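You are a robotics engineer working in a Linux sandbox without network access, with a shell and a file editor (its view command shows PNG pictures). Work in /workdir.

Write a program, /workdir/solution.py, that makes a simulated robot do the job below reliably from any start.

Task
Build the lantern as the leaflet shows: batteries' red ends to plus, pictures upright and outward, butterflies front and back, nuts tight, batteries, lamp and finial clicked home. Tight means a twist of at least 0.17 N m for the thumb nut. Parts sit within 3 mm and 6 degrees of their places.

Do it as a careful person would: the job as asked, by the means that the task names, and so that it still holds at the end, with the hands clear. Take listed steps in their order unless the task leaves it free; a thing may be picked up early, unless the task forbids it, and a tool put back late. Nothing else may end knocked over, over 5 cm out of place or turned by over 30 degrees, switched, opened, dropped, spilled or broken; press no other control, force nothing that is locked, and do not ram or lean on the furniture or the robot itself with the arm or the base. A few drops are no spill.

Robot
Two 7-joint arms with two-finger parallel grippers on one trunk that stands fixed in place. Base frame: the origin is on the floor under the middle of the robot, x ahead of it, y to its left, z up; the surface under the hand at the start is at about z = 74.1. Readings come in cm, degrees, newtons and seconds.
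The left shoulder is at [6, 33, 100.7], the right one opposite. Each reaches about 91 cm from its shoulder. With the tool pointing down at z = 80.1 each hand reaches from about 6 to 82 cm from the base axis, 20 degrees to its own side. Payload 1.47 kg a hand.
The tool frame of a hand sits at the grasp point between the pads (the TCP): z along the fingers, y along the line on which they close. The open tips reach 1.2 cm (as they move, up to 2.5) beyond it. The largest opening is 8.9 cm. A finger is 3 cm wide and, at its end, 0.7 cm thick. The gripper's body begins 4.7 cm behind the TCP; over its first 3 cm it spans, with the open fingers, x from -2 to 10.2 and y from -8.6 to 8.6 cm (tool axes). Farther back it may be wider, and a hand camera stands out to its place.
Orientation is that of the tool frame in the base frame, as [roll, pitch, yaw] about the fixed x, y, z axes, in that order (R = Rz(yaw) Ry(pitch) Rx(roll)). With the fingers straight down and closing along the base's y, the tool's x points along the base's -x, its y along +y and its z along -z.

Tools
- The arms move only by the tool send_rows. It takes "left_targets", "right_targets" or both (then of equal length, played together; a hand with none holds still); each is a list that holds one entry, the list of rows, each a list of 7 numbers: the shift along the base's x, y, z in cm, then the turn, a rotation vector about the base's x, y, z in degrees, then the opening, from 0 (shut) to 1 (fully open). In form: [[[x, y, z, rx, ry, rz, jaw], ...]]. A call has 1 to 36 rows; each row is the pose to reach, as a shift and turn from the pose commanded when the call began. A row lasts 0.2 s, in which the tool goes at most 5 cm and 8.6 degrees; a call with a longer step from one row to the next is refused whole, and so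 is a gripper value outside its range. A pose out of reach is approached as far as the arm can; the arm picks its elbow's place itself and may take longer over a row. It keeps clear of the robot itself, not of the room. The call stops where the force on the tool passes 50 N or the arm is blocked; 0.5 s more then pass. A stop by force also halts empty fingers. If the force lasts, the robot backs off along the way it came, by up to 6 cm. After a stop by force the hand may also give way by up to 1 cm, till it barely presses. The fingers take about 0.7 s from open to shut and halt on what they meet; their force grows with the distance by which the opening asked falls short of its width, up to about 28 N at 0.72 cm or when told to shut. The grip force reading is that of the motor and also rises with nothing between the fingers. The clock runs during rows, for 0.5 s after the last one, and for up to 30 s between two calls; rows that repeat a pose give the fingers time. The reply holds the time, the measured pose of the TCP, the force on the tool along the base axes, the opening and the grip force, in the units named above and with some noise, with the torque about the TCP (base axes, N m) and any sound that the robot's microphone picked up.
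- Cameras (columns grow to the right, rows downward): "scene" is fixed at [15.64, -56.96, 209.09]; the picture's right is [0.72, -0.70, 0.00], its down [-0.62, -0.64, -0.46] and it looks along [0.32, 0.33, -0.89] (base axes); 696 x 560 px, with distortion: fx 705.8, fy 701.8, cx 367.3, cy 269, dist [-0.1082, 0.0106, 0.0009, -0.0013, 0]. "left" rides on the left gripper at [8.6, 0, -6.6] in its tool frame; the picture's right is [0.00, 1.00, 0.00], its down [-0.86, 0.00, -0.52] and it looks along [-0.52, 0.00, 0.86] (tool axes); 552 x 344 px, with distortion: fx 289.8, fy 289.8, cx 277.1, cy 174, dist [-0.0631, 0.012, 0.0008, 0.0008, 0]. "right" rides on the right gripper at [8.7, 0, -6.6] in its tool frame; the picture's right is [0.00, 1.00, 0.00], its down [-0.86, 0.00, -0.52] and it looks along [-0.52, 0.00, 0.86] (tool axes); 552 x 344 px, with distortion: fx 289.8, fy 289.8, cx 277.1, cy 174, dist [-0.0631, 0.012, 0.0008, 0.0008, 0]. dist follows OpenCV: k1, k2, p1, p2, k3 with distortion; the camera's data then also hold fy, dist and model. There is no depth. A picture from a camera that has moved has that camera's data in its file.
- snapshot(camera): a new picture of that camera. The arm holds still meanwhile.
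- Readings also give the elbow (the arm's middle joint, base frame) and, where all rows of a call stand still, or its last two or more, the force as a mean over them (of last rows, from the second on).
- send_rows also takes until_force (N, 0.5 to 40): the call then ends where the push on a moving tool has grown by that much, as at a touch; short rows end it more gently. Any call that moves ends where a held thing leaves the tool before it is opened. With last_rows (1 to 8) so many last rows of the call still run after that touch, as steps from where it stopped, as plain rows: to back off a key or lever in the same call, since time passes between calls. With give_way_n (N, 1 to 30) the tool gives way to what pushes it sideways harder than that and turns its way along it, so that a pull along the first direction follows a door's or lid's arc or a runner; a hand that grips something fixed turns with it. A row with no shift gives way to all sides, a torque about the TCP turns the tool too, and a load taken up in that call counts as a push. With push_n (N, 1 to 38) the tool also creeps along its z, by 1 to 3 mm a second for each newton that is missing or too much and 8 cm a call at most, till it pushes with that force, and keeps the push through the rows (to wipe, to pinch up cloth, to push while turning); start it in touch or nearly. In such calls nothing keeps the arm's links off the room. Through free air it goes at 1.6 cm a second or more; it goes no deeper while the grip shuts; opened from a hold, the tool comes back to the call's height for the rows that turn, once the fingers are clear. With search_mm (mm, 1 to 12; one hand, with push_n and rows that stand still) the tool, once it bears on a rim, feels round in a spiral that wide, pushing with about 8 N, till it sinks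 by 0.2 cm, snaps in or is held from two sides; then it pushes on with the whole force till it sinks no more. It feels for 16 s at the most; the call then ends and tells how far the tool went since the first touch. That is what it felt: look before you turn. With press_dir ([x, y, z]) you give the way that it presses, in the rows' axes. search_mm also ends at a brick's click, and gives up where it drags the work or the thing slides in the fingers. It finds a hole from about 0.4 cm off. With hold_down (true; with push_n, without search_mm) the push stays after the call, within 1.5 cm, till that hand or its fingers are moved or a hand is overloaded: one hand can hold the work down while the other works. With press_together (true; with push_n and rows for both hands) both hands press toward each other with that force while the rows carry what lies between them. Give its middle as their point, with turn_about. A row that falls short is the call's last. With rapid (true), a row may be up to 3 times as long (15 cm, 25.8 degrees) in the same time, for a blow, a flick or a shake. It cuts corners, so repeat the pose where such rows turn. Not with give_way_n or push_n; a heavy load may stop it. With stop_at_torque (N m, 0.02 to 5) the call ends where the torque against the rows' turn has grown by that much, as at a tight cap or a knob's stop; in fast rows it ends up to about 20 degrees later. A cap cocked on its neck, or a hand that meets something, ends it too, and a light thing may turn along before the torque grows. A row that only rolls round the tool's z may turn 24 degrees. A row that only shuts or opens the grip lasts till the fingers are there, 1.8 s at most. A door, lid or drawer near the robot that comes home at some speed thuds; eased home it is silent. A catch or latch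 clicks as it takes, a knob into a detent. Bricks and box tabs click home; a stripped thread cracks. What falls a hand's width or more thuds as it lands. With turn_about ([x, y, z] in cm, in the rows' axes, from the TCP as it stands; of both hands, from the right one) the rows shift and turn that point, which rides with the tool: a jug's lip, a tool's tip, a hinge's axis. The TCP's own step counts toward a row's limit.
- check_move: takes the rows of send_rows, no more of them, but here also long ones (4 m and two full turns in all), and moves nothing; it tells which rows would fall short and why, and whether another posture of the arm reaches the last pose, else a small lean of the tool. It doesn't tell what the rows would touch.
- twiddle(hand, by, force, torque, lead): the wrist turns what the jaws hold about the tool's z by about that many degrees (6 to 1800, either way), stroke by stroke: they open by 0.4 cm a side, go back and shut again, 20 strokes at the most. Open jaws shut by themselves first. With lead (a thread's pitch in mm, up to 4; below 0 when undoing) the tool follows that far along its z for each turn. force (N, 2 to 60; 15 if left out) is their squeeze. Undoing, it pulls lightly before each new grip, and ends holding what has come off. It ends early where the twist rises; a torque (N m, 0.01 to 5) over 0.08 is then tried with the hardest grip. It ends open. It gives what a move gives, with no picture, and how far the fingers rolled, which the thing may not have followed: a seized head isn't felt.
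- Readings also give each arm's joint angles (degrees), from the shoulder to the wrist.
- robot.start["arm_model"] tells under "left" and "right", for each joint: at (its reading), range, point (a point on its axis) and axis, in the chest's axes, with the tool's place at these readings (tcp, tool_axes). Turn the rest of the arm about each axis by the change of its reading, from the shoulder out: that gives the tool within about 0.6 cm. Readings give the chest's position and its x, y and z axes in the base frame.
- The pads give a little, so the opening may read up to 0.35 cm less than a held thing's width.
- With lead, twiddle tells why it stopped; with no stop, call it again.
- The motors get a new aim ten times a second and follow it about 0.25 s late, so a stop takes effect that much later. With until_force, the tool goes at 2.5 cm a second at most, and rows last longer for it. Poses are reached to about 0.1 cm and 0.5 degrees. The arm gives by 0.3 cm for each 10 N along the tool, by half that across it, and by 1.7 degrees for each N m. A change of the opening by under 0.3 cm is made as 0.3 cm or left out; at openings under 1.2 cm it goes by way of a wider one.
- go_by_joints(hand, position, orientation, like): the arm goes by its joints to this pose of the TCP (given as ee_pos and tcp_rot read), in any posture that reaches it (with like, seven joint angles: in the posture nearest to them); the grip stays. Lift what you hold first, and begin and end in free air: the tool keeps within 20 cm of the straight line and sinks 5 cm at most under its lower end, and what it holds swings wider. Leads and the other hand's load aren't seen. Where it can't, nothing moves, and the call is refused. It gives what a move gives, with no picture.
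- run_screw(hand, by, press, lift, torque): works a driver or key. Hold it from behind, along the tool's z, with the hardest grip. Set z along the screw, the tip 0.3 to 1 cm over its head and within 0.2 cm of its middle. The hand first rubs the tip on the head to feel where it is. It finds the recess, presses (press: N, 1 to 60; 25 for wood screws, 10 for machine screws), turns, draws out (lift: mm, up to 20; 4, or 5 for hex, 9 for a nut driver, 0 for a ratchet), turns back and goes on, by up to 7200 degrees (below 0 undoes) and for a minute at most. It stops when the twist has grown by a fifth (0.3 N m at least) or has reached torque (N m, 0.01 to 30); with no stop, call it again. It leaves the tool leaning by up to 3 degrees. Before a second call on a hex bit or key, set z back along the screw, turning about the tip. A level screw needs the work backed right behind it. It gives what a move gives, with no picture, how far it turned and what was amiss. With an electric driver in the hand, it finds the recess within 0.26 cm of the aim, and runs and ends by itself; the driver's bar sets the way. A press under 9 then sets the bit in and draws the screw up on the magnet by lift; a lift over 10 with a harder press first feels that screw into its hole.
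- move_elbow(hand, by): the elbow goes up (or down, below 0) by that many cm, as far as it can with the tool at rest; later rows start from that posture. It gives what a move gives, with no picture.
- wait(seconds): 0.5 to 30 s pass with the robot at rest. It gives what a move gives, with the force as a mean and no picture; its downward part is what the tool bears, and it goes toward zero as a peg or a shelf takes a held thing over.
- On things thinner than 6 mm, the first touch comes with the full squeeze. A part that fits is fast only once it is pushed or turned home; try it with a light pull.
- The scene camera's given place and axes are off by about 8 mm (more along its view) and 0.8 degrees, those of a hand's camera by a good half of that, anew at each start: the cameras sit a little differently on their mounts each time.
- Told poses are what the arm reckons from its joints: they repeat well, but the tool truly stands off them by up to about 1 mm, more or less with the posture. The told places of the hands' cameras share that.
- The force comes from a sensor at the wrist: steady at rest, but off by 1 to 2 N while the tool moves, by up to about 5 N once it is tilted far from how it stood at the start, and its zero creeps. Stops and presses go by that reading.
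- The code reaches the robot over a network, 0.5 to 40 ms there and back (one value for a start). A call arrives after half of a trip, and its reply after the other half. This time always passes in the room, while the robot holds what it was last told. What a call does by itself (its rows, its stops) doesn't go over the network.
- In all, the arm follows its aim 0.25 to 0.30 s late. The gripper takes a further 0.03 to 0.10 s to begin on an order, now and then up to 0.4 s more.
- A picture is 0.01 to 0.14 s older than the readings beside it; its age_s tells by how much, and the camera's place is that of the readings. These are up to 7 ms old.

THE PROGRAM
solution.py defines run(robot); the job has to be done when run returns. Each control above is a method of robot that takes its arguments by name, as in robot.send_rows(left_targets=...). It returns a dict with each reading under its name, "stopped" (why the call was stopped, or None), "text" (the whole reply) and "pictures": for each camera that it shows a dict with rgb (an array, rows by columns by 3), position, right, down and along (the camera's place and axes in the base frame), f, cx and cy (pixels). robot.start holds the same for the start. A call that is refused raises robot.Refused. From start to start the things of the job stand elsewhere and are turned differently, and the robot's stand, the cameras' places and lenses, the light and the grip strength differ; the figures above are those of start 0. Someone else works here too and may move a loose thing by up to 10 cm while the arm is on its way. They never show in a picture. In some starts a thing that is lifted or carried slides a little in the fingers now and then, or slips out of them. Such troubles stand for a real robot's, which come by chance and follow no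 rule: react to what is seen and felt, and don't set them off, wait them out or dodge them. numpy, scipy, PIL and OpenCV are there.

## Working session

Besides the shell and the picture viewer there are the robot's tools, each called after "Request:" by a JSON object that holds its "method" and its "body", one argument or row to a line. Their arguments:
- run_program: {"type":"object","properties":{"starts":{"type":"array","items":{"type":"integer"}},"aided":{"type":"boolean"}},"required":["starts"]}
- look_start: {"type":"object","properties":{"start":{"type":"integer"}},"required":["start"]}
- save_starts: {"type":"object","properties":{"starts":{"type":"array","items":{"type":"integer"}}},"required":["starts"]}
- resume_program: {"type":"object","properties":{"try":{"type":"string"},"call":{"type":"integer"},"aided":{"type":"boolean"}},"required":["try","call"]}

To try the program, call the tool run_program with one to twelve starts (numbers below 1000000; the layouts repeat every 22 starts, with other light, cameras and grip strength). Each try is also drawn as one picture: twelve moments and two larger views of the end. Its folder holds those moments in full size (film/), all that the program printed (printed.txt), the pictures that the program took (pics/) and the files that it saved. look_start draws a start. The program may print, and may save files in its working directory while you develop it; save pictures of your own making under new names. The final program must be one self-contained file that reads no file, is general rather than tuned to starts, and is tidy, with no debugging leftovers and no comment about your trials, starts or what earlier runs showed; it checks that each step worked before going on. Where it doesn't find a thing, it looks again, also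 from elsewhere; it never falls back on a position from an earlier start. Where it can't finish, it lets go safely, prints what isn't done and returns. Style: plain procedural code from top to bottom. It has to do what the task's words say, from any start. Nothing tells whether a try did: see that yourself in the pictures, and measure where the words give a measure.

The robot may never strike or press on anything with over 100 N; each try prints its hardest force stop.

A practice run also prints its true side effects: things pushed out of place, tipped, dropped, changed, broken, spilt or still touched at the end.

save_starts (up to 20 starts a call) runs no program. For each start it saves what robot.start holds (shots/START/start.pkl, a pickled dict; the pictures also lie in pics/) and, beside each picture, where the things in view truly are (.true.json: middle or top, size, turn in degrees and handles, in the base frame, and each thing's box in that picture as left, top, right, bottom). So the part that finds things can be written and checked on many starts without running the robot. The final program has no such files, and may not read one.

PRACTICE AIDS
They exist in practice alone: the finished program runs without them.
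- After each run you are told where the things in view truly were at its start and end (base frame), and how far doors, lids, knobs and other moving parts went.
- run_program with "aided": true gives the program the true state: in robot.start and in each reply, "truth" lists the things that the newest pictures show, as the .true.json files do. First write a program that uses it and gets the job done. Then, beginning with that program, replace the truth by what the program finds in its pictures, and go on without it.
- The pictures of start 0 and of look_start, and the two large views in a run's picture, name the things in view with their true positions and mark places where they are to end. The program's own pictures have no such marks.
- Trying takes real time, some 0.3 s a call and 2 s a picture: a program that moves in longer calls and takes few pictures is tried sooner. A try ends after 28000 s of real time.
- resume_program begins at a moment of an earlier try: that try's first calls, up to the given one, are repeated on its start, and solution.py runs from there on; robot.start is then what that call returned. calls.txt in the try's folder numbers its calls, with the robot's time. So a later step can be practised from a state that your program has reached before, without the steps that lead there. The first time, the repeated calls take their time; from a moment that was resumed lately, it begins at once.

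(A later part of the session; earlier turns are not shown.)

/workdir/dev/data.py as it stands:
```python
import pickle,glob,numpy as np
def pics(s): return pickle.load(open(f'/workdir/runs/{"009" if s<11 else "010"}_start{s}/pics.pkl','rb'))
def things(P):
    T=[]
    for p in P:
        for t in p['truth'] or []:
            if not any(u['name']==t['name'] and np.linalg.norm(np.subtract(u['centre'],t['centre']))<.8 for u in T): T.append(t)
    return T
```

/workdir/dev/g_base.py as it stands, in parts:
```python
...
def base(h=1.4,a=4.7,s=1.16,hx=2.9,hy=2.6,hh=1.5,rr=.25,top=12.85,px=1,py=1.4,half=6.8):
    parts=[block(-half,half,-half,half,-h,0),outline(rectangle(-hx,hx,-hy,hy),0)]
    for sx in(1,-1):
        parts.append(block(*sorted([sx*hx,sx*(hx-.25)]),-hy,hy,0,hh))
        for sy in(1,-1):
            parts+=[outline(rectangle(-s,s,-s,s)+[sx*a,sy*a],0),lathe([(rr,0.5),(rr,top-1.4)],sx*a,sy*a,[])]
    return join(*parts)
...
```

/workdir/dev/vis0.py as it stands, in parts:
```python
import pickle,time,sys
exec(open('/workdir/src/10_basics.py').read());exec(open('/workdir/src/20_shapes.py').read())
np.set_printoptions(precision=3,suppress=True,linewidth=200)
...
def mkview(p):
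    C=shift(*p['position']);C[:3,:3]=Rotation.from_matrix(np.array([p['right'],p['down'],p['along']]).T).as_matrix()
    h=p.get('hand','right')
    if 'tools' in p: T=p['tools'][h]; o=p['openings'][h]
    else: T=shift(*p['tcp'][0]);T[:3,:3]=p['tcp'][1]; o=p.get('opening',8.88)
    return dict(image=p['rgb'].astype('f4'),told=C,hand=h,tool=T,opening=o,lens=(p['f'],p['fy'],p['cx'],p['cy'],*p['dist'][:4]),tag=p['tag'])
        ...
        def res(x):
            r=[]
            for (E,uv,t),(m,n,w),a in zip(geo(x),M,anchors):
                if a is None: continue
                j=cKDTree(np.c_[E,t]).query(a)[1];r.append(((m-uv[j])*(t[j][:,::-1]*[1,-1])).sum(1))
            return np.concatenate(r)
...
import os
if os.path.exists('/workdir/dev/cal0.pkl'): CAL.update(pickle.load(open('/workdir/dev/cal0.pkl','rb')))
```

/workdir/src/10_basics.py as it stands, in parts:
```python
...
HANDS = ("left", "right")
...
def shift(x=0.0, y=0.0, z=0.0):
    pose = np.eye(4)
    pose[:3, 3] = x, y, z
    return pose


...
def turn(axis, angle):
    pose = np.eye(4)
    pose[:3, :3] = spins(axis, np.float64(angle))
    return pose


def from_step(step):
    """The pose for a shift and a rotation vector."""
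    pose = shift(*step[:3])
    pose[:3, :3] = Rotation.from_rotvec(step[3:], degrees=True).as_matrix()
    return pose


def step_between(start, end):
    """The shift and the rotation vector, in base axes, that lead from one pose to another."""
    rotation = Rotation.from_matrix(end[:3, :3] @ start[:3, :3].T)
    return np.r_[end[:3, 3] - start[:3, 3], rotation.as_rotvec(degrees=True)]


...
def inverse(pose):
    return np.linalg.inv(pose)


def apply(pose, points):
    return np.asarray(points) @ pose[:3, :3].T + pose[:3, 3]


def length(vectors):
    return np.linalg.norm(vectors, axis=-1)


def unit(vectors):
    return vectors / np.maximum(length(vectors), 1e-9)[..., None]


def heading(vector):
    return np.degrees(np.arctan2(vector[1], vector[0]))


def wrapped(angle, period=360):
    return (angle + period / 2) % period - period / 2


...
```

View /workdir/view/s.png

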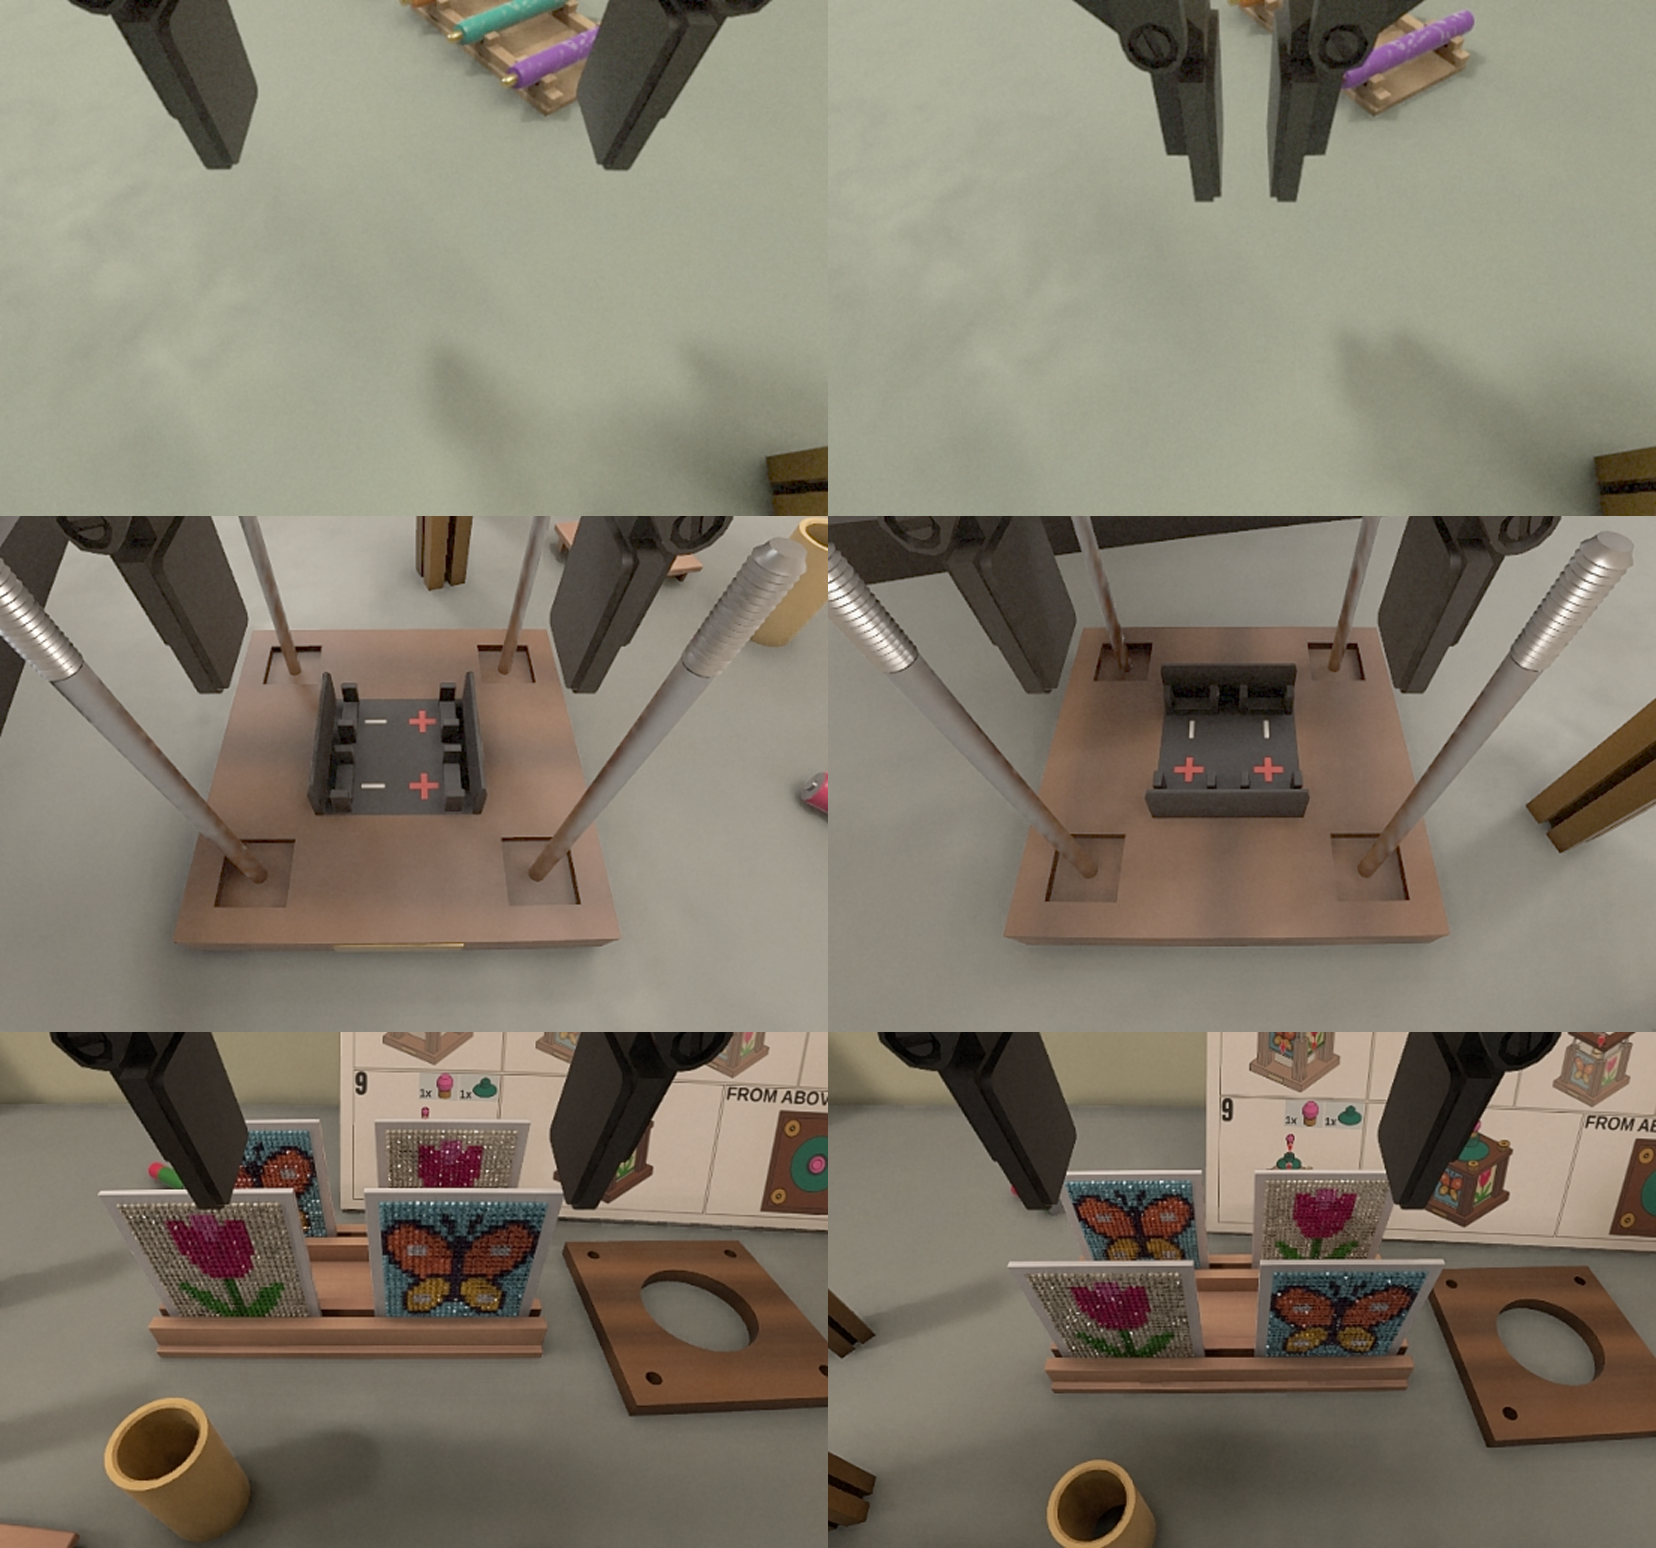

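```bash
cd /workdir && cp src/20_shapes.py dev/old_shapes.py && sed -i 's#src/20_shapes.py#dev/old_shapes.py#' dev/vis0.py && cat > src/20_shapes.py <<'E'


# ---------------------------------------------------------------- shapes
# A shape is a dict of lists. Its convex "solids" hide what lies behind them; each has a colour, planes (normal and
# offset) and a cloud of points that the hands keep clear of. Its "edges" (rows of point and tangent) and the
# outlines of its "cones", which depend on the view, are matched to pictures.

def join(*shapes):
    return {key: [item for shape in shapes for item in shape.get(key, [])] for key in ("solids", "edges", "cones")}


def line(start, end):
    start, end = np.array(start, float), np.array(end, float)
    count = int(np.clip(length(end - start) / 0.22, 1, 28))
    points = start + np.outer((np.arange(count) + 0.5) / count, end - start)
    return {"edges": [np.c_[points, np.tile(unit(end - start), (count, 1))]]}


def outline(corners):
    return join(*[line(a, b) for a, b in zip(corners, np.roll(corners, -1, axis=0))])


def rectangle(x0, x1, y0, y1, z):
    return np.array([[x0, y0, z], [x1, y0, z], [x1, y1, z], [x0, y1, z]], float)


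def prism(corners, height):
    return join(outline(corners), outline(corners + height * Z), *[line(c, c + height * Z) for c in corners])


def circle(count):
    angles = np.arange(count) * 2 * np.pi / count
    return np.c_[np.cos(angles), np.sin(angles), np.zeros(count)]


def ring(radius, z, x=0.0, y=0.0):
    out = circle(int(np.clip(radius * 36, 16, 72)))
    return {"edges": [np.c_[out * radius + [x, y, z], np.cross(Z, out)]]}


def bulk(colour, x0, x1, y0, y1, z0, z1):
    """A box whose edges are not looked for."""
    low, high = np.sort([[x0, y0, z0], [x1, y1, z1]], axis=0)
    ticks = [np.linspace(a, b, min(int((b - a) / 0.7) + 2, 24)) for a, b in zip(low, high)]
    return {"solids": [{"colour": colour, "planes": np.c_[np.r_[np.eye(3), -np.eye(3)], np.r_[high, -low]],
                        "cloud": np.stack(np.meshgrid(*ticks), -1).reshape(-1, 3)}]}


def block(colour, x0, x1, y0, y1, z0, z1):
    return join(bulk(colour, x0, x1, y0, y1, z0, z1), prism(rectangle(x0, x1, y0, y1, z0), z1 - z0))


def lathe(colour, profile, x=0.0, y=0.0, rings=None):
    """A round body from (radius, z) pairs; rings lists the pairs that show as an edge."""
    out = circle(16)
    pieces = [ring(*profile[i], x, y) for i in (range(len(profile)) if rings is None else rings)]
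    for (r0, z0), (r1, z1) in zip(profile, profile[1:]):
        if z1 > z0:
            slope = (r1 - r0) / (z1 - z0)
            sides = np.c_[out - slope * Z, out @ [x, y, 0] + 0.98 * r0 - slope * z0] / np.hypot(1, slope)
            levels = np.linspace(z0, z1, int(np.hypot(z1 - z0, r1 - r0) / 0.7) + 2)
            cloud = np.concatenate([out[::1 if r0 > 1 else 2] * (r0 + slope * (z - z0)) + [x, y, z] for z in levels])
            solid = {"colour": colour, "planes": np.r_[sides, [[0, 0, 1, z1], [0, 0, -1, -z0]]], "cloud": cloud}
            pieces.append({"solids": [solid], "cones": [(x, y, z0, z1, r0, slope)]})
    return join(*pieces)


def cloud_of(shape):
    return np.concatenate([solid["cloud"] for solid in shape["solids"]])


def edges_seen_from(shape, eye):
    """The edges of a shape, with the outlines that its round parts show to an eye."""
    edges = list(shape["edges"])
    for x, y, z0, z1, r0, slope in shape["cones"]:
        away = eye[:2] - [x, y]
        cosine = (r0 + slope * (eye[2] - z0)) / max(length(away), 1e-6)
        if abs(cosine) < 0.97:
            for angle in np.arctan2(away[1], away[0]) + np.array([1, -1]) * np.arccos(cosine):
                out = np.array([np.cos(angle), np.sin(angle), 0])
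                edges += line(out * r0 + [x, y, z0], out * (r0 + slope * (z1 - z0)) + [x, y, z1])["edges"]
    return np.concatenate(edges)


def hidden_by(shape, pose, points, eye, margin):
    """Which points the solids of a shape at a pose, grown by margin, hide from an eye."""
    points, eye = apply(inverse(pose), points), apply(inverse(pose), eye)
    hidden = np.zeros(len(points), bool)
    for solid in shape["solids"]:
        planes = solid["planes"]
        room = planes[:, 3:] + margin - planes[:, :3] @ points.T
        rate = planes[:, :3] @ (eye - points).T
        crossing = room / np.where(np.abs(rate) < 1e-9, 1e-9, rate)
        hidden |= np.where(rate <= -1e-9, crossing, 0).max(axis=0) < np.where(rate > -1e-9, crossing, 1).min(axis=0)
    return hidden


# ---------------------------------------------------------------- the kit's parts and the gripper

RODS = [(-4.6, -4.6), (4.6, -4.6), (4.6, 4.6), (-4.6, 4.6)]
PLATE_TOP, ROD_TOP = 1.8, 12.8


def base_shape():
    """The plus marks lie towards x, the front towards -y."""
    pieces = [block("wood", -6.8, 6.8, -6.8, 6.8, 0, PLATE_TOP), bulk("black", -2.85, 2.85, -2.6, 2.6, 1.7, 1.82),
              outline(rectangle(-2.85, 2.85, -2.6, 2.6, 1.82))]
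    pieces += [block(None, side * 2.6, side * 2.85, -2.6, 2.6, PLATE_TOP, 3.4) for side in (-1, 1)]
    for x, y in RODS:
        pieces += [outline(rectangle(x - 1.15, x + 1.15, y - 1.15, y + 1.15, PLATE_TOP)),
                   lathe(None, [(0.25, 2.3), (0.25, ROD_TOP)], x, y, rings=[])]
    return join(*pieces)


def battery_shape():
    """The red end lies towards z."""
    return join(lathe("green", [(0.7, -2.42), (0.7, 1.05)]), lathe("red", [(0.7, 1.05), (0.7, 2.42)], rings=[1]))


def lamp_shape():
    return join(block("white", -3.15, 3.15, -2.9, 2.9, 0, 2.26), lathe(None, [(1.2, 2.26), (1.2, 3.9)]),
                lathe(None, [(0.48, 4.0), (0.48, 4.8)], rings=[1]))


def shade_shape():
    return join(lathe("amber", [(1.6, 0), (1.6, 5.2)]), ring(1.26, 0), ring(1.26, 5.2))


def post_shape():
    side = [[-1.1, -1.1, 0], [-0.195, -1.1, 0], [-0.195, -0.63, 0], [0.195, -0.63, 0], [0.195, -1.1, 0]]
    corners = np.concatenate([apply(turn(Z, angle), side) for angle in range(0, 360, 90)])
    return join(bulk("wood", -1.1, 1.1, -1.1, 1.1, 0, 9.2), prism(corners, 9.2), ring(0.33, 0), ring(0.33, 9.2))


def panel_shape(*patches):
    """The picture faces -y; patches are its coloured areas as (colour, x0, x1, z0, z1)."""
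    picture = apply(turn(X, 90), rectangle(-3.4, 3.4, 0.5, 8.2, 0.19))
    return join(block(None, -3.9, 3.9, -0.15, 0.15, 0, 8.7), outline(picture),
                *[bulk(colour, x0, x1, -0.2, -0.15, z0, z1) for colour, x0, x1, z0, z1 in patches])


def frame_shape():
    bars = [bulk("wood", *box, 0, 1) for box in ((-6, 3.14, -6, -3.14), (3.14, 6, -6, 3.14), (-3.14, 6, 3.14, 6), (-6, -3.14, -3.14, 6))]
    return join(*bars, prism(rectangle(-6, 6, -6, 6, 0), 1), ring(3.14, 1), *[ring(0.38, 1, x, y) for x, y in RODS])


def nut_shape():
    return join(lathe(None, [(0.6, 0), (0.6, 0.4)], rings=[]), lathe("brass", [(1.12, 0.4), (1.12, 1.4)]), ring(0.33, 1.4))


def roof_shape():
    return join(lathe(None, [(3.05, 0), (3.05, 0.6)], rings=[0]), lathe(None, [(0.3, 4), (0.3, 5)], rings=[1]),
                lathe("teal", [(3.8, 0.6), (3.8, 0.9), (1.49, 2.37), (1.49, 4)]))


def finial_shape():
    return join(lathe("brass", [(0.89, 0), (0.89, 1.2)]), ring(0.35, 0),
                lathe("pink", [(0.8, 1.2), (1.17, 1.69), (1.17, 2.51), (0.69, 3.25)], rings=[1, 2, 3]))


def tip_depth(opening):
    """How far the fingertips reach beyond the TCP."""
    return np.sqrt(5.5 ** 2 - (opening / 2 - 0.9) ** 2) - 3


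def finger_shape(opening):
    """The fingers in the tool frame, with the edges that the hand's camera sees against the room."""
    tip, half = tip_depth(opening), opening / 2
    pieces = []
    for side in (-1, 1):
        inner, outer = side * half, side * (half + 0.6)
        pieces += [bulk(None, -1.5, 1.5, inner, outer, tip - 4, tip),
                   bulk(None, -1.3, 1.3, side * (half + 0.2), side * (half + 1.35), tip - 4, tip - 1),
                   bulk(None, -1.4, 1.4, side * (half - 0.2), side * (half + 3.5), tip - 8, tip - 3.6),
                   line([-1.5, inner, tip - 3.3], [-1.5, inner, tip - 0.4]), line([-1.1, inner, tip], [1.1, inner, tip]),
                   line([1.5, outer, tip - 1.2], [1.5, outer, tip - 0.3])]
    return join(*pieces)
E
cat > src/30_vision.py <<'E'


# ---------------------------------------------------------------- pictures

def make_view(picture, tool, opening, mount):
    """A picture with what is needed to measure in it. The mount corrects the camera's told place."""
    told = shift(*picture["position"])
    told[:3, :3] = Rotation.from_matrix(np.array([picture["right"], picture["down"], picture["along"]]).T).as_matrix()
    image = np.asarray(picture["rgb"], np.float32)
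    smooth = cv2.GaussianBlur(image, (0, 0), 0.8)
    slopes = cv2.Sobel(smooth, -1, 1, 0, scale=0.125) + 1j * cv2.Sobel(smooth, -1, 0, 1, scale=0.125)
    contrast = np.sum(slopes ** 2, axis=2)
    return {"image": image, "told": told, "mount": mount, "tool": tool, "fingers": finger_shape(opening),
            "ridges": contrast / (0.5 * np.abs(contrast) + cv2.GaussianBlur(np.abs(contrast), (0, 0), 2.5) + 12),
            "lens": (picture["f"], picture["fy"], picture["cx"], picture["cy"], *picture["dist"][:4])}


def camera_of(view):
    return view["told"] @ view["mount"]


def project(view, points):
    """The pixels of points that are given in the camera's frame."""
    fx, fy, cx, cy, k1, k2, p1, p2 = view["lens"]
    depth = np.maximum(points[..., 2], 0.1)
    x, y = points[..., 0] / depth, points[..., 1] / depth
    x, y = np.clip(x, -2, 2), np.clip(y, -2, 2)
    r2 = x * x + y * y
    gain = 1 + k1 * r2 + k2 * r2 * r2
    return np.stack([fx * (x * gain + 2 * p1 * x * y + p2 * (r2 + 2 * x * x)) + cx,
                     fy * (y * gain + p1 * (r2 + 2 * y * y) + 2 * p2 * x * y) + cy], -1)


def pixels_of(view, points):
    return project(view, apply(inverse(camera_of(view)), points))


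def sample(image, pixels, mode=cv2.INTER_LINEAR):
    return cv2.remap(image, pixels.astype(np.float32), None, mode)


def in_sight(view, points, screens):
    """Which points lie in the picture and behind neither the fingers nor one of the (shape, pose) screens."""
    pixels, eye = pixels_of(view, points), camera_of(view)[:3, 3]
    seen = np.all((pixels > 5) & (pixels < np.array(view["image"].shape[1::-1]) - 6), axis=1)
    for shape, pose in [(view["fingers"], view["tool"])] + screens:
        if seen.any():
            seen[seen] = ~hidden_by(shape, pose, points[seen] + 0.3 * unit(eye - points[seen]), eye, 0.1)
    return seen


def visible_edges(view, shape, pose, screens):
    eye = camera_of(view)[:3, 3]
    edges = edges_seen_from(shape, apply(inverse(pose), eye))
    edges = edges[~hidden_by(shape, pose, apply(pose, edges[:, :3]), eye, -0.03)]
    return edges[in_sight(view, apply(pose, edges[:, :3]), screens)]


# ---------------------------------------------------------------- fitting edges to pictures
# A sight is a (view, edges) pair. The fits seek the unknowns for which place(unknowns), a list with each sight's
# pose in its camera's frame, lays the edges on those in the pictures; spread tells how far each unknown may be off.

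def linearised(sights, place, unknowns):
    """For each sight: the edges' pixels, their normals in the picture, and how the pixels move with the unknowns."""
    poses = [place(unknowns + nudge) for nudge in np.r_[[0 * unknowns], 1e-3 * np.eye(len(unknowns))]]
    result = []
    for index, (view, edges) in enumerate(sights):
        pixels = project(view, np.array([apply(pose[index], edges[:, :3]) for pose in poses]))
        tangents = unit(project(view, apply(poses[0][index], edges[:, :3] + 0.01 * edges[:, 3:])) - pixels[0])
        result.append((view, pixels[0], tangents[:, ::-1] * [1, -1], (pixels[1:] - pixels[0]) / 1e-3))
    return result


def rough_fit(sights, place, spread):
    """Tries many guesses and then more round the best ones."""
    random = np.random.default_rng(0)
    guesses = np.zeros((1, len(spread)))
    lines = linearised(sights, place, guesses[0])
    stride = sum(len(edges) for _, edges in sights) // 300 + 1
    for count, width in ((1200, 1.0), (40, 0.25), (25, 0.08)):
        near = guesses + random.normal(size=(count, *guesses.shape)) * spread * width
        guesses = np.r_[guesses, near.reshape(-1, len(spread))]
        agreement = []
        for view, pixels, normals, moves in lines:
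            moved = np.rint(pixels[::stride] + np.tensordot(guesses, moves[:, ::stride], 1)).astype(int)
            ridges = view["ridges"].take(moved[..., 1] * view["ridges"].shape[1] + moved[..., 0], mode="clip")
            agreement.append(np.maximum((ridges * (normals[::stride] @ [1, -1j]) ** 2).real, -0.2))
        score = np.concatenate(agreement, axis=1).mean(axis=1) - 0.006 * length(guesses / spread) ** 2
        guesses = guesses[np.argsort(-score)[:16]]
    return guesses[0]


def nearest_edges(view, pixels, normals, reach):
    """Along each normal: the offset to the clearest edge within about reach pixels, and its clearness from 0 to 1."""
    offsets = np.arange(-reach - 1, reach + 1.01, 0.25)
    across = pixels[:, None] + normals[:, None] * offsets[:, None]
    tangents = normals[:, None, ::-1] * [1, -1]
    profile = sum(sample(view["image"], across + k * tangents, cv2.INTER_CUBIC) for k in (-1, 0, 1)) / 3
    steep = length(profile[:, 6:] - profile[:, :-6])
    before, here, after, offsets = steep[:, :-2], steep[:, 1:-1], steep[:, 2:], offsets[4:-4]
    peaks = np.where((here > before) & (here >= after), here, 0)
    best = np.arange(len(pixels)), np.argmax(peaks * np.exp(-1.4 * (offsets / reach) ** 2), axis=1)
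    between = 0.125 * (before[best] - after[best]) / np.minimum(before[best] - 2 * here[best] + after[best], -1e-6)
    return offsets[best[1]] + np.clip(between, -0.125, 0.125), peaks[best] ** 2 / (peaks[best] ** 2 + 100)


def fit(sights, place, spread, rough=True):
    """The best unknowns, and how well the pictures then bear the edges out, from 0 to 1."""
    spread = np.maximum(spread, 1e-4)
    unknowns = rough_fit(sights, place, spread) if rough else np.zeros(len(spread))
    for reach in (3, 2, 1.5) if rough else (6, 4, 3, 2, 1.5):
        lines = linearised(sights, place, unknowns)
        offsets, clearness = np.concatenate([nearest_edges(*entry[:3], reach) for entry in lines], axis=1)
        slopes = np.concatenate([np.sum(moves * normals, axis=2) for _, _, normals, moves in lines], axis=1)
        change = np.zeros(len(spread))
        for scale in np.linspace(reach, max(reach / 3, 0.7), 5):
            weights = clearness / (1 + ((offsets - change @ slopes) / scale) ** 2) ** 2
            change = np.linalg.solve(slopes * weights @ slopes.T + np.diag(spread ** -2),
                                     slopes * weights @ offsets - unknowns / spread ** 2)
        unknowns = unknowns + change
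    return unknowns, np.mean(clearness * np.exp(-(offsets - change @ slopes) ** 2))
E
cat > dev/off.py <<'E'
import pickle,time,sys,os,glob
os.environ['OMP_NUM_THREADS']=os.environ['OPENBLAS_NUM_THREADS']='1'
sys.path.insert(0,'/workdir/dev')
for f in sorted(glob.glob('/workdir/src/*.py')): exec(compile(open(f).read(),f,'exec'))
cv2.setNumThreads(1)
import data
np.set_printoptions(precision=2,suppress=True,linewidth=200)
TRUTH=pickle.load(open('/workdir/dev/truth22.pkl','rb'))
def load(P,mounts=None):
    mounts=mounts or {h:np.eye(4) for h in HANDS};V=[]
    for p in P:
        h=p.get('hand','right')
        if 'tools' in p: T=p['tools'][h]; o=p['openings'][h]
        else: T=shift(*p['tcp'][0]);T[:3,:3]=p['tcp'][1]; o=p.get('opening',8.88)
        v=make_view(p,T,o,mounts[h]);v.update(hand=h,tag=p['tag'],opening=o);V.append(v)
    return V,mounts
def PP(x,y,z,yaw): return shift(x,y,z)@turn(Z,yaw)
def crop(v,pts,size=400,pad=10,text=''):
    uv=pixels_of(v,pts);c=(uv.min(0)+uv.max(0))/2;r=(uv.max(0)-uv.min(0)).max()/2+pad;k=-size/2/r
    im=cv2.warpAffine(v['image'][:,:,::-1],np.array([[k,0,size/2-k*c[0]],[0,k,size/2-k*c[1]]]),(size,size),flags=cv2.INTER_CUBIC)
    im=(255*(im.clip(0,255)/255)**.7).astype('u1')
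    for q in (uv-c)*k+size/2: cv2.circle(im,tuple(np.round(q).astype(int).tolist()),1,(0,255,0),-1)
    cv2.putText(im,text,(3,14),0,.45,(0,255,255),1)
    return im
def tile(ims,cols=4,out='view/s.png'):
    ims=list(ims)
    while len(ims)%cols: ims.append(ims[0]*0)
    cv2.imwrite('/workdir/'+out,np.vstack([np.hstack(ims[i:i+cols]) for i in range(0,len(ims),cols)]))
E
cat > dev/t_cal.py <<'E'
exec(open('/workdir/dev/off.py').read())
BS=base_shape();out={}
for s in range(22):
    V,M=load(data.pics(s));t=[t for t in TRUTH[s] if t['name']=='lantern base'][0]
    T0=PP(*t['centre'][:2],t['centre'][2]-6.4,t['yaw']);res={}
    for h in HANDS:
        t0=time.process_time();W=[v for v in V if v['hand']==h]
        sights=[(v,np.concatenate(v['fingers']['edges'])) for v in W]
        x,q0=fit(sights,lambda x:[inverse(camera_of(v)@shift(*x))@v['tool'] for v in W],[.3,.3,.5]);M[h][:]=shift(*x);xf=x
        T=T0.copy()
        for it in range(2):
            sights=[(v,e) for v in W for e in [visible_edges(v,BS,T,[])] if len(e)>100]
            x,q=fit(sights,lambda x:[inverse(camera_of(v)@from_step(x[:6]))@T@PP(*x[6:]) for v,e in sights],[.3,.3,.5,.5,.5,.5,.5,.5,.5,2],rough=False)
            M[h][:]=M[h]@from_step(x[:6]);T=T@PP(*x[6:])
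        sights2=[(v,np.concatenate(v['fingers']['edges'])) for v in W]
        x,q1=fit(sights2,lambda x:[inverse(camera_of(v))@v['tool']@shift(*x) for v in W],[.2,.2,.2])
        print(s,h[0],len(sights),step_between(np.eye(4),M[h]),'base',step_between(T0,T)[[0,1,2,5]],'fing',x,np.round([q0,q,q1,time.process_time()-t0],2));res[h]=(M[h],T,x)
    out[s]=res
pickle.dump(out,open('dev/cal22.pkl','wb'))
F=np.array([r[h][2] for r in out.values() for h in HANDS]);print(np.median(F,0).round(3).tolist(),F.std(0).round(3).tolist())
E
python dev/t_cal.py
```

```text
0 l 7 [ 0.09  0.21 -0.25  0.05  0.11 -0.09] base [-0.03 -0.02 -0.1   0.19] fing [ 0.1   0.   -0.13] [0.62 0.7  0.63 0.27]
0 r 8 [-0.28 -0.07 -0.88 -0.18 -0.16  0.14] base [-0.08 -0.06 -0.18  0.  ] fing [0.15 0.02 0.01] [0.67 0.73 0.67 0.28]
1 l 9 [ 0.25  0.36 -0.36  0.13 -0.61 -0.44] base [-0.03  0.11  0.   -0.37] fing [ 0.08  0.04 -0.19] [0.62 0.7  0.71 0.31]
1 r 9 [ 0.19 -0.4  -0.13  0.03  0.23 -0.57] base [ 0.05 -0.06 -0.19 -0.51] fing [0.15 0.03 0.04] [0.48 0.62 0.5  0.32]
2 l 7 [-0.11  0.02  0.38 -0.11  0.08 -0.13] base [ 0.   -0.05  0.1   0.44] fing [ 0.14  0.   -0.17] [0.47 0.59 0.46 0.24]
2 r 10 [ 0.63  0.35  0.18  0.04 -0.25  0.01] base [ 0.   -0.05 -0.02  0.41] fing [ 0.05  0.05 -0.16] [0.57 0.7  0.57 0.3 ]
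3 l 10 [-0.38  0.15  0.18 -0.17  0.44 -0.31] base [0.   0.   0.05 0.31] fing [ 0.05 -0.02 -0.27] [0.5  0.63 0.54 0.32]
3 r 7 [-0.11 -0.21 -0.54  0.29 -0.43  0.29] base [-0.02 -0.   -0.19  0.33] fing [ 0.1   0.02 -0.08] [0.55 0.62 0.55 0.25]
4 l 9 [ 0.27 -0.17  0.32 -0.22 -0.23 -0.38] base [ 0.06  0.07 -0.34  0.57] fing [0.12 0.08 0.33] [0.52 0.66 0.58 0.31]
4 r 8 [-0.03 -0.21  0.06  0.08  0.3   0.59] base [ 0.09 -0.02  0.08  0.44] fing [ 0.15  0.02 -0.25] [0.42 0.62 0.44 0.3 ]
5 l 8 [-0.15  0.15  0.58 -0.01 -0.64  0.41] base [-0.01 -0.06 -0.01 -0.09] fing [ 0.06  0.01 -0.14] [0.56 0.72 0.57 0.3 ]
5 r 9 [-0.1  -0.6  -0.46  0.14 -0.11  0.33] base [-0.04 -0.01 -0.01  0.13] fing [ 0.2  -0.02 -0.13] [0.49 0.59 0.51 0.33]
6 l 6 [-0.11 -0.74  1.74 -0.53  0.31 -0.05] base [ 0.07  0.01 -0.66 -0.21] fing [ 0.29 -0.03  0.76] [0.47 0.62 0.47 0.21]
6 r 10 [-0.1  -0.19 -0.46  0.11 -0.38 -0.16] base [ 0.01 -0.15  0.12 -0.59] fing [ 0.1   0.02 -0.26] [0.51 0.59 0.54 0.33]
7 l 9 [-0.29  0.03  0.6   0.14  0.46 -0.22] base [-0.01 -0.04  0.01 -0.01] fing [ 0.05  0.04 -0.13] [0.5  0.71 0.51 0.32]
7 r 9 [-0.07  0.04  0.23 -0.53  0.28  0.09] base [-0.01  0.    0.09  0.1 ] fing [ 0.08  0.05 -0.22] [0.6  0.68 0.63 0.3 ]
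8 l 5 [-0.33  0.62  0.34  0.72  0.15  0.01] base [-0.01 -0.04 -0.03  0.33] fing [ 0.02  0.01 -0.1 ] [0.58 0.69 0.59 0.2 ]
8 r 7 [ 0.07 -0.09  0.88  0.71  0.39  0.38] base [ 0.01 -0.04 -0.05  0.25] fing [ 0.18 -0.06 -0.08] [0.43 0.7  0.42 0.28]
9 l 9 [ 0.46 -0.37  0.61 -0.22 -0.05 -0.1 ] base [ 0.05  0.09 -0.12 -0.29] fing [0.14 0.06 0.04] [0.43 0.7  0.44 0.3 ]
9 r 3 [ 0.44  0.95 -0.17 -0.08  0.19  0.09] base [0.09 0.94 0.31 0.02] fing [-0.2   0.57 -0.08] [0.64 0.76 0.41 0.12]
10 l 9 [-0.5   0.99  1.06  0.47  0.34  0.59] base [ 0.08 -0.06  0.04  0.12] fing [-0.    0.   -0.16] [0.37 0.69 0.51 0.33]
10 r 9 [ 0.13 -0.4  -0.16 -0.16 -0.01 -0.09] base [-0.05 -0.   -0.1   0.12] fing [0.18 0.03 0.  ] [0.59 0.64 0.59 0.32]
11 l 8 [ 0.38  0.29  0.32 -0.29  0.25  0.54] base [-0.02  0.01  0.11 -0.16] fing [ 0.08  0.   -0.23] [0.45 0.69 0.51 0.3 ]
11 r 9 [-0.01 -0.67 -0.31  0.33 -0.03  0.28] base [ 0.01  0.03  0.05 -0.11] fing [ 0.1  0.  -0.1] [0.49 0.63 0.53 0.33]
12 l 3 [ 0.32  0.38  0.73  0.21 -0.05  0.26] base [ 0.45 -0.16 -0.07 -0.12] fing [-0.4   0.11 -0.03] [0.51 0.71 0.55 0.12]
12 r 9 [ 0.34 -0.46 -0.55 -0.17 -0.1   0.33] base [ 0.05 -0.08 -0.09 -0.22] fing [ 0.11  0.05 -0.12] [0.49 0.67 0.55 0.33]
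13 l 7 [-0.09  0.33 -0.01  0.2   0.27 -0.1 ] base [0.03 0.04 0.07 0.2 ] fing [ 0.04 -0.04 -0.25] [0.61 0.69 0.61 0.25]
13 r 10 [-0.08  0.04  0.94  0.26  0.35 -0.14] base [ 0.03 -0.01 -0.06  0.08] fing [ 0.03  0.02 -0.14] [0.51 0.71 0.51 0.32]
14 l 9 [-0.03  0.17  0.37  0.18  0.2   0.09] base [ 0.01  0.01 -0.06  0.29] fing [ 0.08 -0.03 -0.17] [0.5  0.67 0.52 0.32]
14 r 9 [ 0.14  0.11  0.29  0.21 -0.07  0.54] base [0.02 0.03 0.09 0.3 ] fing [ 0.13 -0.03 -0.29] [0.47 0.61 0.5  0.34]
15 l 9 [ 0.2   0.41  0.15 -0.27 -0.08 -0.21] base [ 0.06 -0.02  0.09  0.06] fing [ 0.09  0.   -0.3 ] [0.6  0.72 0.63 0.31]
15 r 9 [ 0.43 -0.21 -0.35 -0.14  0.28  0.15] base [ 0.05 -0.03  0.05  0.2 ] fing [ 0.12  0.03 -0.27] [0.55 0.65 0.57 0.31]
16 l 7 [-0.11  0.44 -0.45 -0.44 -0.28  0.11] base [ 0.01 -0.04 -0.13  0.39] fing [0.14 0.09 0.17] [0.67 0.67 0.68 0.26]
16 r 10 [ 0.27 -0.69 -0.64 -0.15 -0.3  -0.3 ] base [-0.1   0.01 -0.07  0.4 ] fing [ 0.14  0.03 -0.11] [0.52 0.59 0.55 0.34]
17 l 9 [-0.02  0.01  0.78 -0.01 -0.   -0.57] base [-0.   -0.05 -0.12 -0.26] fing [ 0.14 -0.03 -0.02] [0.47 0.64 0.5  0.3 ]
17 r 9 [-0.43  0.13  0.19  0.78  0.28 -0.16] base [ 0.05 -0.05  0.02 -0.11] fing [ 0.03  0.01 -0.17] [0.6  0.74 0.6  0.31]
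18 l 9 [ 0.04  0.46  0.03 -0.01 -0.21  0.13] base [ 0.07 -0.04 -0.03 -0.43] fing [ 0.07  0.02 -0.13] [0.65 0.67 0.64 0.31]
18 r 9 [ 0.14 -0.41  0.39 -0.54 -0.43 -0.23] base [ 0.1   0.04 -0.04 -0.24] fing [ 0.08  0.02 -0.09] [0.49 0.68 0.54 0.29]
19 l 9 [ 0.21  0.3  -0.63 -0.18 -0.33 -0.05] base [ 0.04 -0.07  0.04  0.29] fing [ 0.05 -0.03 -0.24] [0.63 0.71 0.66 0.29]
19 r 9 [ 0.19 -0.05 -0.14  0.3   0.23  0.05] base [ 0.03 -0.1  -0.11  0.25] fing [ 0.07 -0.01 -0.07] [0.6  0.72 0.6  0.31]
20 l 8 [ 0.08 -0.21  0.02  0.17 -0.39  0.17] base [ 0.09 -0.03  0.14 -0.35] fing [ 0.09 -0.01 -0.21] [0.48 0.65 0.48 0.29]
20 r 9 [-0.26 -0.56 -0.15 -0.24  0.13  0.37] base [ 0.03 -0.03  0.02 -0.21] fing [ 0.08  0.04 -0.18] [0.44 0.71 0.45 0.32]
21 l 8 [-0.25  0.23  0.22 -0.26  0.04  0.34] base [0.03 0.07 0.14 0.31] fing [ 0.03 -0.04 -0.26] [0.56 0.72 0.59 0.28]
21 r 9 [-0.1   0.15 -0.76 -0.33 -0.55 -0.58] base [-0.02  0.09 -0.04  0.3 ] fing [ 0.06  0.05 -0.08] [0.5  0.73 0.75 0.3 ]
[0.086, 0.016, -0.132] [0.101, 0.091, 0.179]
```

```bash
cd /workdir && cat > dev/t_fing.py <<'E'
exec(open('/workdir/dev/off.py').read())
C=pickle.load(open('dev/cal22.pkl','rb'))
V,M=load(pickle.load(open('runs/008_start0/pics.pkl','rb'))[16:24],{'left':pickle.load(open('dev/cal0.pkl','rb'))['left']})
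ims=[]
for i in (0,2,4):
    v=V[i];e=np.concatenate(v['fingers']['edges']);e=e[e[:,1]>0];ims.append(crop(v,apply(v['tool'],e[:,:3]),540,25))
tile(ims,3)
print(step_between(np.eye(4),M['left']),[step_between(shift(8.6,0,-6.6)@turn(Y,-31)@turn(Z,90),inverse(v['tool'])@v['told']).round(2).tolist() for v in V[:4]])
E
python dev/t_fing.py
```

```text
[ 0.2   0.23 -0.26  0.07 -0.18  0.25] [[0.18, 0.04, 0.05, -0.1, -0.15, 0.1], [0.18, 0.04, 0.05, -0.09, -0.14, 0.1], [0.18, 0.04, 0.05, -0.1, -0.14, 0.1], [0.18, 0.05, 0.05, -0.09, -0.15, 0.1]]
```

View /workdir/view/s.png

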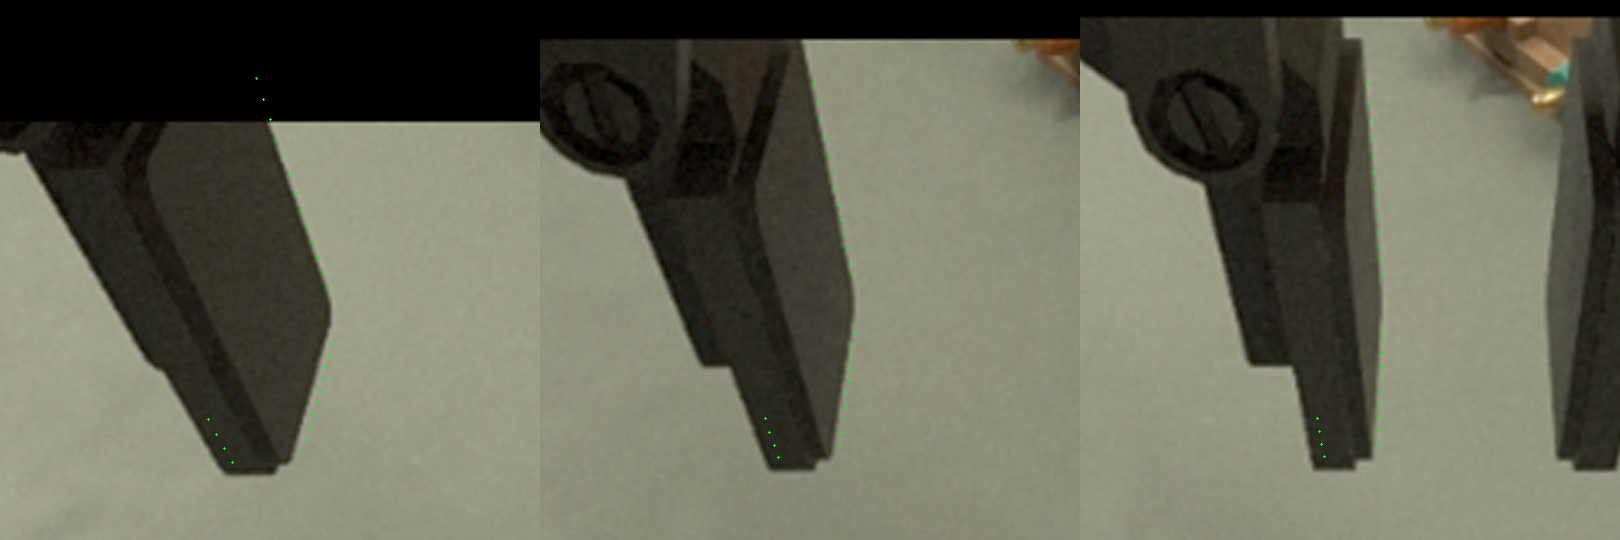

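```bash
cd /workdir && cat > dev/t_fing.py <<'E'
exec(open('/workdir/dev/off.py').read())
C=pickle.load(open('dev/cal22.pkl','rb'))
def E(k,w,s):
    t=tip_depth(w);h=w/2
    return np.concatenate([line([-1.5,s*h,t-2.8],[-1.5,s*h,t-.5]),line([-1.1,s*h,t-.15],[1.1,s*h,t-.15]),line([1.55,s*(h+.72),t-1.4],[1.55,s*(h+.72),t-.4]),
      join(line([1.5,s*(h+.25),t-.05],[1.5,s*(h+.45),t-.05]),line([1.5,s*(h+.45),t-.05],[1.5,s*(h+.65),t-.05])),line([.75,s*(h+1.35),t-3.3],[.75,s*(h+1.35),t-1.3])][k]['edges'])
AX=[X,Z,Y,Z,Y];R=[]
def one(W):
    r=[]
    for k in range(5):
        S=[(v,E(k,v['opening'],s)) for v in W for s in (1,-1)]
        x,q=fit(S,lambda x:[inverse(camera_of(v))@v['tool']@shift(*(AX[k]*x[0]*(s if k in(2,4) else 1))) for v in W for s in(1,-1)],[.2]);r.append(x[0])
    return r
for s in range(22):
    V,M=load(data.pics(s),{h:C[s][h][0] for h in HANDS})
    for h in HANDS: R.append(one([v for v in V if v['hand']==h][:6]))
R=np.array(R);print(np.median(R,0).round(3).tolist(),np.median(abs(R-np.median(R,0)),0).round(3).tolist())
V,M=load(pickle.load(open('runs/008_start0/pics.pkl','rb'))[16:24],{'left':pickle.load(open('dev/cal0.pkl','rb'))['left']})
for v in V[:5]: print(v['opening'],np.array(one([v])))
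V,M=load(pickle.load(open('runs/005_start0/pics.pkl','rb'))[:6],{'right':pickle.load(open('dev/cal0.pkl','rb'))['right']})
print(np.array(one(V)))
E
python dev/t_fing.py
```

```text
[0.062, -0.015, 0.012, -0.097, 0.072] [0.059, 0.076, 0.029, 0.083, 0.026]
8.88 [ 0.09  0.01  0.03 -0.01  0.09]
7.08 [ 0.1   0.02  0.02 -0.04  0.09]
5.28 [ 0.1   0.03  0.02 -0.02  0.08]
3.6 [ 0.05  0.09  0.04 -0.06  0.08]
2.2 [-0.    0.16  0.03 -0.06  0.09]
[ 0.09 -0.03  0.03 -0.1   0.1 ]
```

```bash
cd /workdir && python - <<'E'
import re
s=open('src/20_shapes.py').read()
i=s.index('def finger_shape')
s=s[:i]+'''def finger_shape(opening):
    """The fingers in the tool frame, with the edges that the hand's camera sees against the room."""
    tip = tip_depth(opening)
    pieces = []
    for side in (-1, 1):
        pad = side * opening / 2
        plate, rib, knuckle = pad + side * 0.74, pad + side * 1.43, pad + side * 3.5
        pieces += [bulk(None, -1.5, 1.55, pad, plate, tip - 4, tip), bulk(None, -0.8, 0.8, plate, rib, tip - 4, tip - 1),
                   bulk(None, -1.5, 1.5, pad, knuckle, tip - 8, tip - 3.6),
                   line([-1.43, pad, tip - 2.8], [-1.43, pad, tip - 0.5]),
                   line([-1.1, pad, tip - 0.16], [1.1, pad, tip - 0.16]),
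                   line([1.5, pad + side * 0.22, tip - 0.12], [1.5, pad + side * 0.68, tip - 0.12]),
                   line([1.55, plate, tip - 1.4], [1.55, plate, tip - 0.4]),
                   line([0.75, rib, tip - 3.3], [0.75, rib, tip - 1.3])]
    return join(*pieces)
'''
open('src/20_shapes.py','w').write(s)
E
cat >> src/30_vision.py <<'E'


def fit_pose(views, shape, pose, spread, screens=(), pivot=None):
    """A shape's pose and its support. The spread is for shifts and turns in the pivot's axes (else the base's)."""
    sights = [(view, visible_edges(view, shape, pose, list(screens))) for view in views]
    sights = sorted([sight for sight in sights if len(sight[1]) >= 12], key=lambda sight: -len(sight[1]))[:5]
    if not sights:
        return pose, 0.0
    pivot = shift(*pose[:3, 3]) if pivot is None else pivot
    before, after = [inverse(camera_of(view)) @ pivot for view, _ in sights], inverse(pivot) @ pose
    step, support = fit(sights, lambda step: before @ from_step(step) @ after, spread)
    return pivot @ from_step(step) @ after, support


def calibrate(views, base=None):
    """Corrects the mount of one hand's camera by its fingers and, where its pose is given, by the lantern's base."""
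    mount = views[0]["mount"]
    sights = [(view, np.concatenate(view["fingers"]["edges"])) for view in views]
    tools = [inverse(camera_of(view)) @ view["tool"] for view in views]
    if base is None:
        mount[:] = mount @ shift(*fit(sights, lambda step: shift(*-step) @ tools, [0.35, 0.35, 0.5])[0])
        return None
    seen = [(view, visible_edges(view, KINDS["base"]["shape"], base, [])) for view in views]
    seen = [sight for sight in seen if len(sight[1]) > 100]
    bases = [inverse(camera_of(view)) @ base for view, _ in seen]
    step, _ = fit(sights + seen, lambda step: inverse(from_step(step[:6])) @ (tools + [b @ from_step(step[6:]) for b in bases]),
                  [0.3, 0.3, 0.3, 0.5, 0.5, 0.5, 0.4, 0.4, 0.4, 0, 0, 1], rough=False)
    mount[:] = mount @ from_step(step[:6])
    return base @ from_step(step[6:])
E
cat > dev/t_cal.py <<'E'
exec(open('/workdir/dev/off.py').read())
KINDS={'base':{'shape':base_shape()}};out={};D=[]
SP={'lantern base':[('wood',rectangle(-6,6,-3,3,1.8)),('black',[[0,0,1.8],[0,.5,1.8],[0,-.5,1.8]])],'amber shade':[('amber',[[0,0,1],[0,0,2],[1.4,0,5.2],[-1.4,0,5.2]])],
'grooved post':[('posttop',rectangle(-.65,.65,-.65,.65,9.2)),('postside',rectangle(-.6,.6,-.6,.6,4))],'butterfly panel':[('blue',[[-2,-.2,7.9],[2,-.2,7.9],[3,-.2,3],[-3,-.2,3]]),('wing',[[-1.5,-.2,5],[1.5,-.2,5]])],
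'tulip panel':[('crimson',[[0,-.2,6],[.5,-.2,5.5],[-.5,-.2,5.5]]),('beige',[[2.8,-.2,6],[-2.8,-.2,6]])],'top frame':[('frame',circle(8)*4.5+Z)],'lantern roof':[('teal',circle(8)*2.5+1.7*Z)],
'battery':[('green',[[-1,0,.7],[0,0,.7]]),('red',[[1.7,0,.7]])],'lamp unit':[('white',rectangle(-2.3,2.3,-2.1,2.1,2.26))],'thumb nut':[('brass',circle(6)*.72+1.4*Z)]}
import collections;ST=collections.defaultdict(list)
for s in range(22):
    V,M=load(data.pics(s));t=[t for t in TRUTH[s] if t['name']=='lantern base'][0]
    T0=PP(*t['centre'][:2],t['centre'][2]-6.4,t['yaw']);res={}
    for h in HANDS:
        W=[v for v in V if v['hand']==h];calibrate(W);calibrate(W);T=calibrate(W,T0);T=calibrate(W,T);res[h]=(M[h],T);D.append(step_between(T0,T)[[0,1,2,5]])
    out[s]=res
    for t in TRUTH[s]:
        T=PP(*t['centre'][:2],t['centre'][2]-t['size'][2]/2,t['yaw'])
        for n,pts in SP.get(t['name'],[]):
            W=apply(T,np.array(pts,float))
            for v in V:
                if v['tag']=='survey' and in_sight(v,W,[]).all():
                    c=np.median(sample(v['image'],pixels_of(v,W)[None])[0],0);ST[n].append([s,*c,np.median(v['image'][::8,::8].mean(2))])
pickle.dump(out,open('dev/cal22.pkl','wb'));pickle.dump(dict(ST),open('dev/colours.pkl','wb'))
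D=np.array(D);print(D.mean(0),D.std(0),abs(D).max(0),(D[::2]-D[1::2]).std(0),abs(D[::2]-D[1::2]).max(0))
for n,a in ST.items():
    a=np.array(a);hsv=cv2.cvtColor(a[None,:,1:4].astype('f4'),cv2.COLOR_RGB2HSV)[0];q=[3,15,50,85,97]
    m=heading(np.c_[np.cos(np.radians(hsv[:,0])),np.sin(np.radians(hsv[:,0]))].mean(0))
    print(f'{n:9}',np.percentile(wrapped(hsv[:,0]-m)+m,q).round(),np.percentile(hsv[:,1],q),np.percentile(hsv[:,2]/a[:,4],q))
E
python dev/t_cal.py
```

```text
[ 0.01 -0.01  0.01  0.05] [0.05 0.05 0.05 0.29] [0.1  0.15 0.12 0.6 ] [0.05 0.07 0.05 0.11] [0.14 0.17 0.12 0.22]
wood      [15. 16. 20. 25. 30.] [0.43 0.47 0.53 0.6  0.64] [0.89 0.95 1.1  1.28 1.42]
black     [ 8. 15. 24. 34. 46.] [0.09 0.16 0.21 0.27 0.32] [0.38 0.46 0.55 0.66 0.77]
amber     [28. 31. 34. 38. 41.] [0.5  0.54 0.6  0.66 0.7 ] [1.09 1.29 1.62 1.95 2.17]
posttop   [12. 14. 21. 25. 35.] [0.43 0.49 0.56 0.64 0.69] [0.84 0.94 1.13 1.31 1.49]
postside  [13. 15. 22. 27. 33.] [0.47 0.56 0.65 0.72 0.79] [0.35 0.41 0.53 0.67 0.88]
blue      [-268. -188. -168. -156. -149.] [0.07 0.13 0.22 0.31 0.36] [0.65 0.75 0.89 1.05 1.16]
wing      [13. 16. 18. 23. 25.] [0.62 0.72 0.85 0.93 0.97] [0.73 0.87 1.07 1.25 1.44]
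crimson   [-14.  -9.  -4.   2.   5.] [0.64 0.74 0.84 0.9  0.94] [0.6  0.74 0.93 1.09 1.27]
beige     [26. 30. 35. 42. 49.] [0.28 0.32 0.38 0.44 0.48] [0.75 0.88 1.06 1.25 1.4 ]
frame     [14. 16. 21. 25. 27.] [0.48 0.52 0.58 0.63 0.7 ] [0.9  0.99 1.14 1.29 1.43]
teal      [156. 159. 164. 174. 178.] [0.45 0.49 0.55 0.6  0.65] [0.73 0.8  0.9  1.   1.05]
green     [ 58. 102. 114. 124. 130.] [0.28 0.38 0.47 0.57 0.63] [0.62 0.82 1.01 1.17 1.36]
red       [-7. -2.  6. 13. 24.] [0.53 0.62 0.75 0.86 0.94] [0.82 1.31 1.7  2.02 2.32]
white     [14. 20. 28. 35. 45.] [0.14 0.19 0.24 0.27 0.32] [1.63 1.83 2.12 2.41 2.73]
brass     [26. 29. 33. 39. 51.] [0.46 0.65 0.75 0.81 0.86] [0.95 1.17 1.55 2.58 3.2 ]
```

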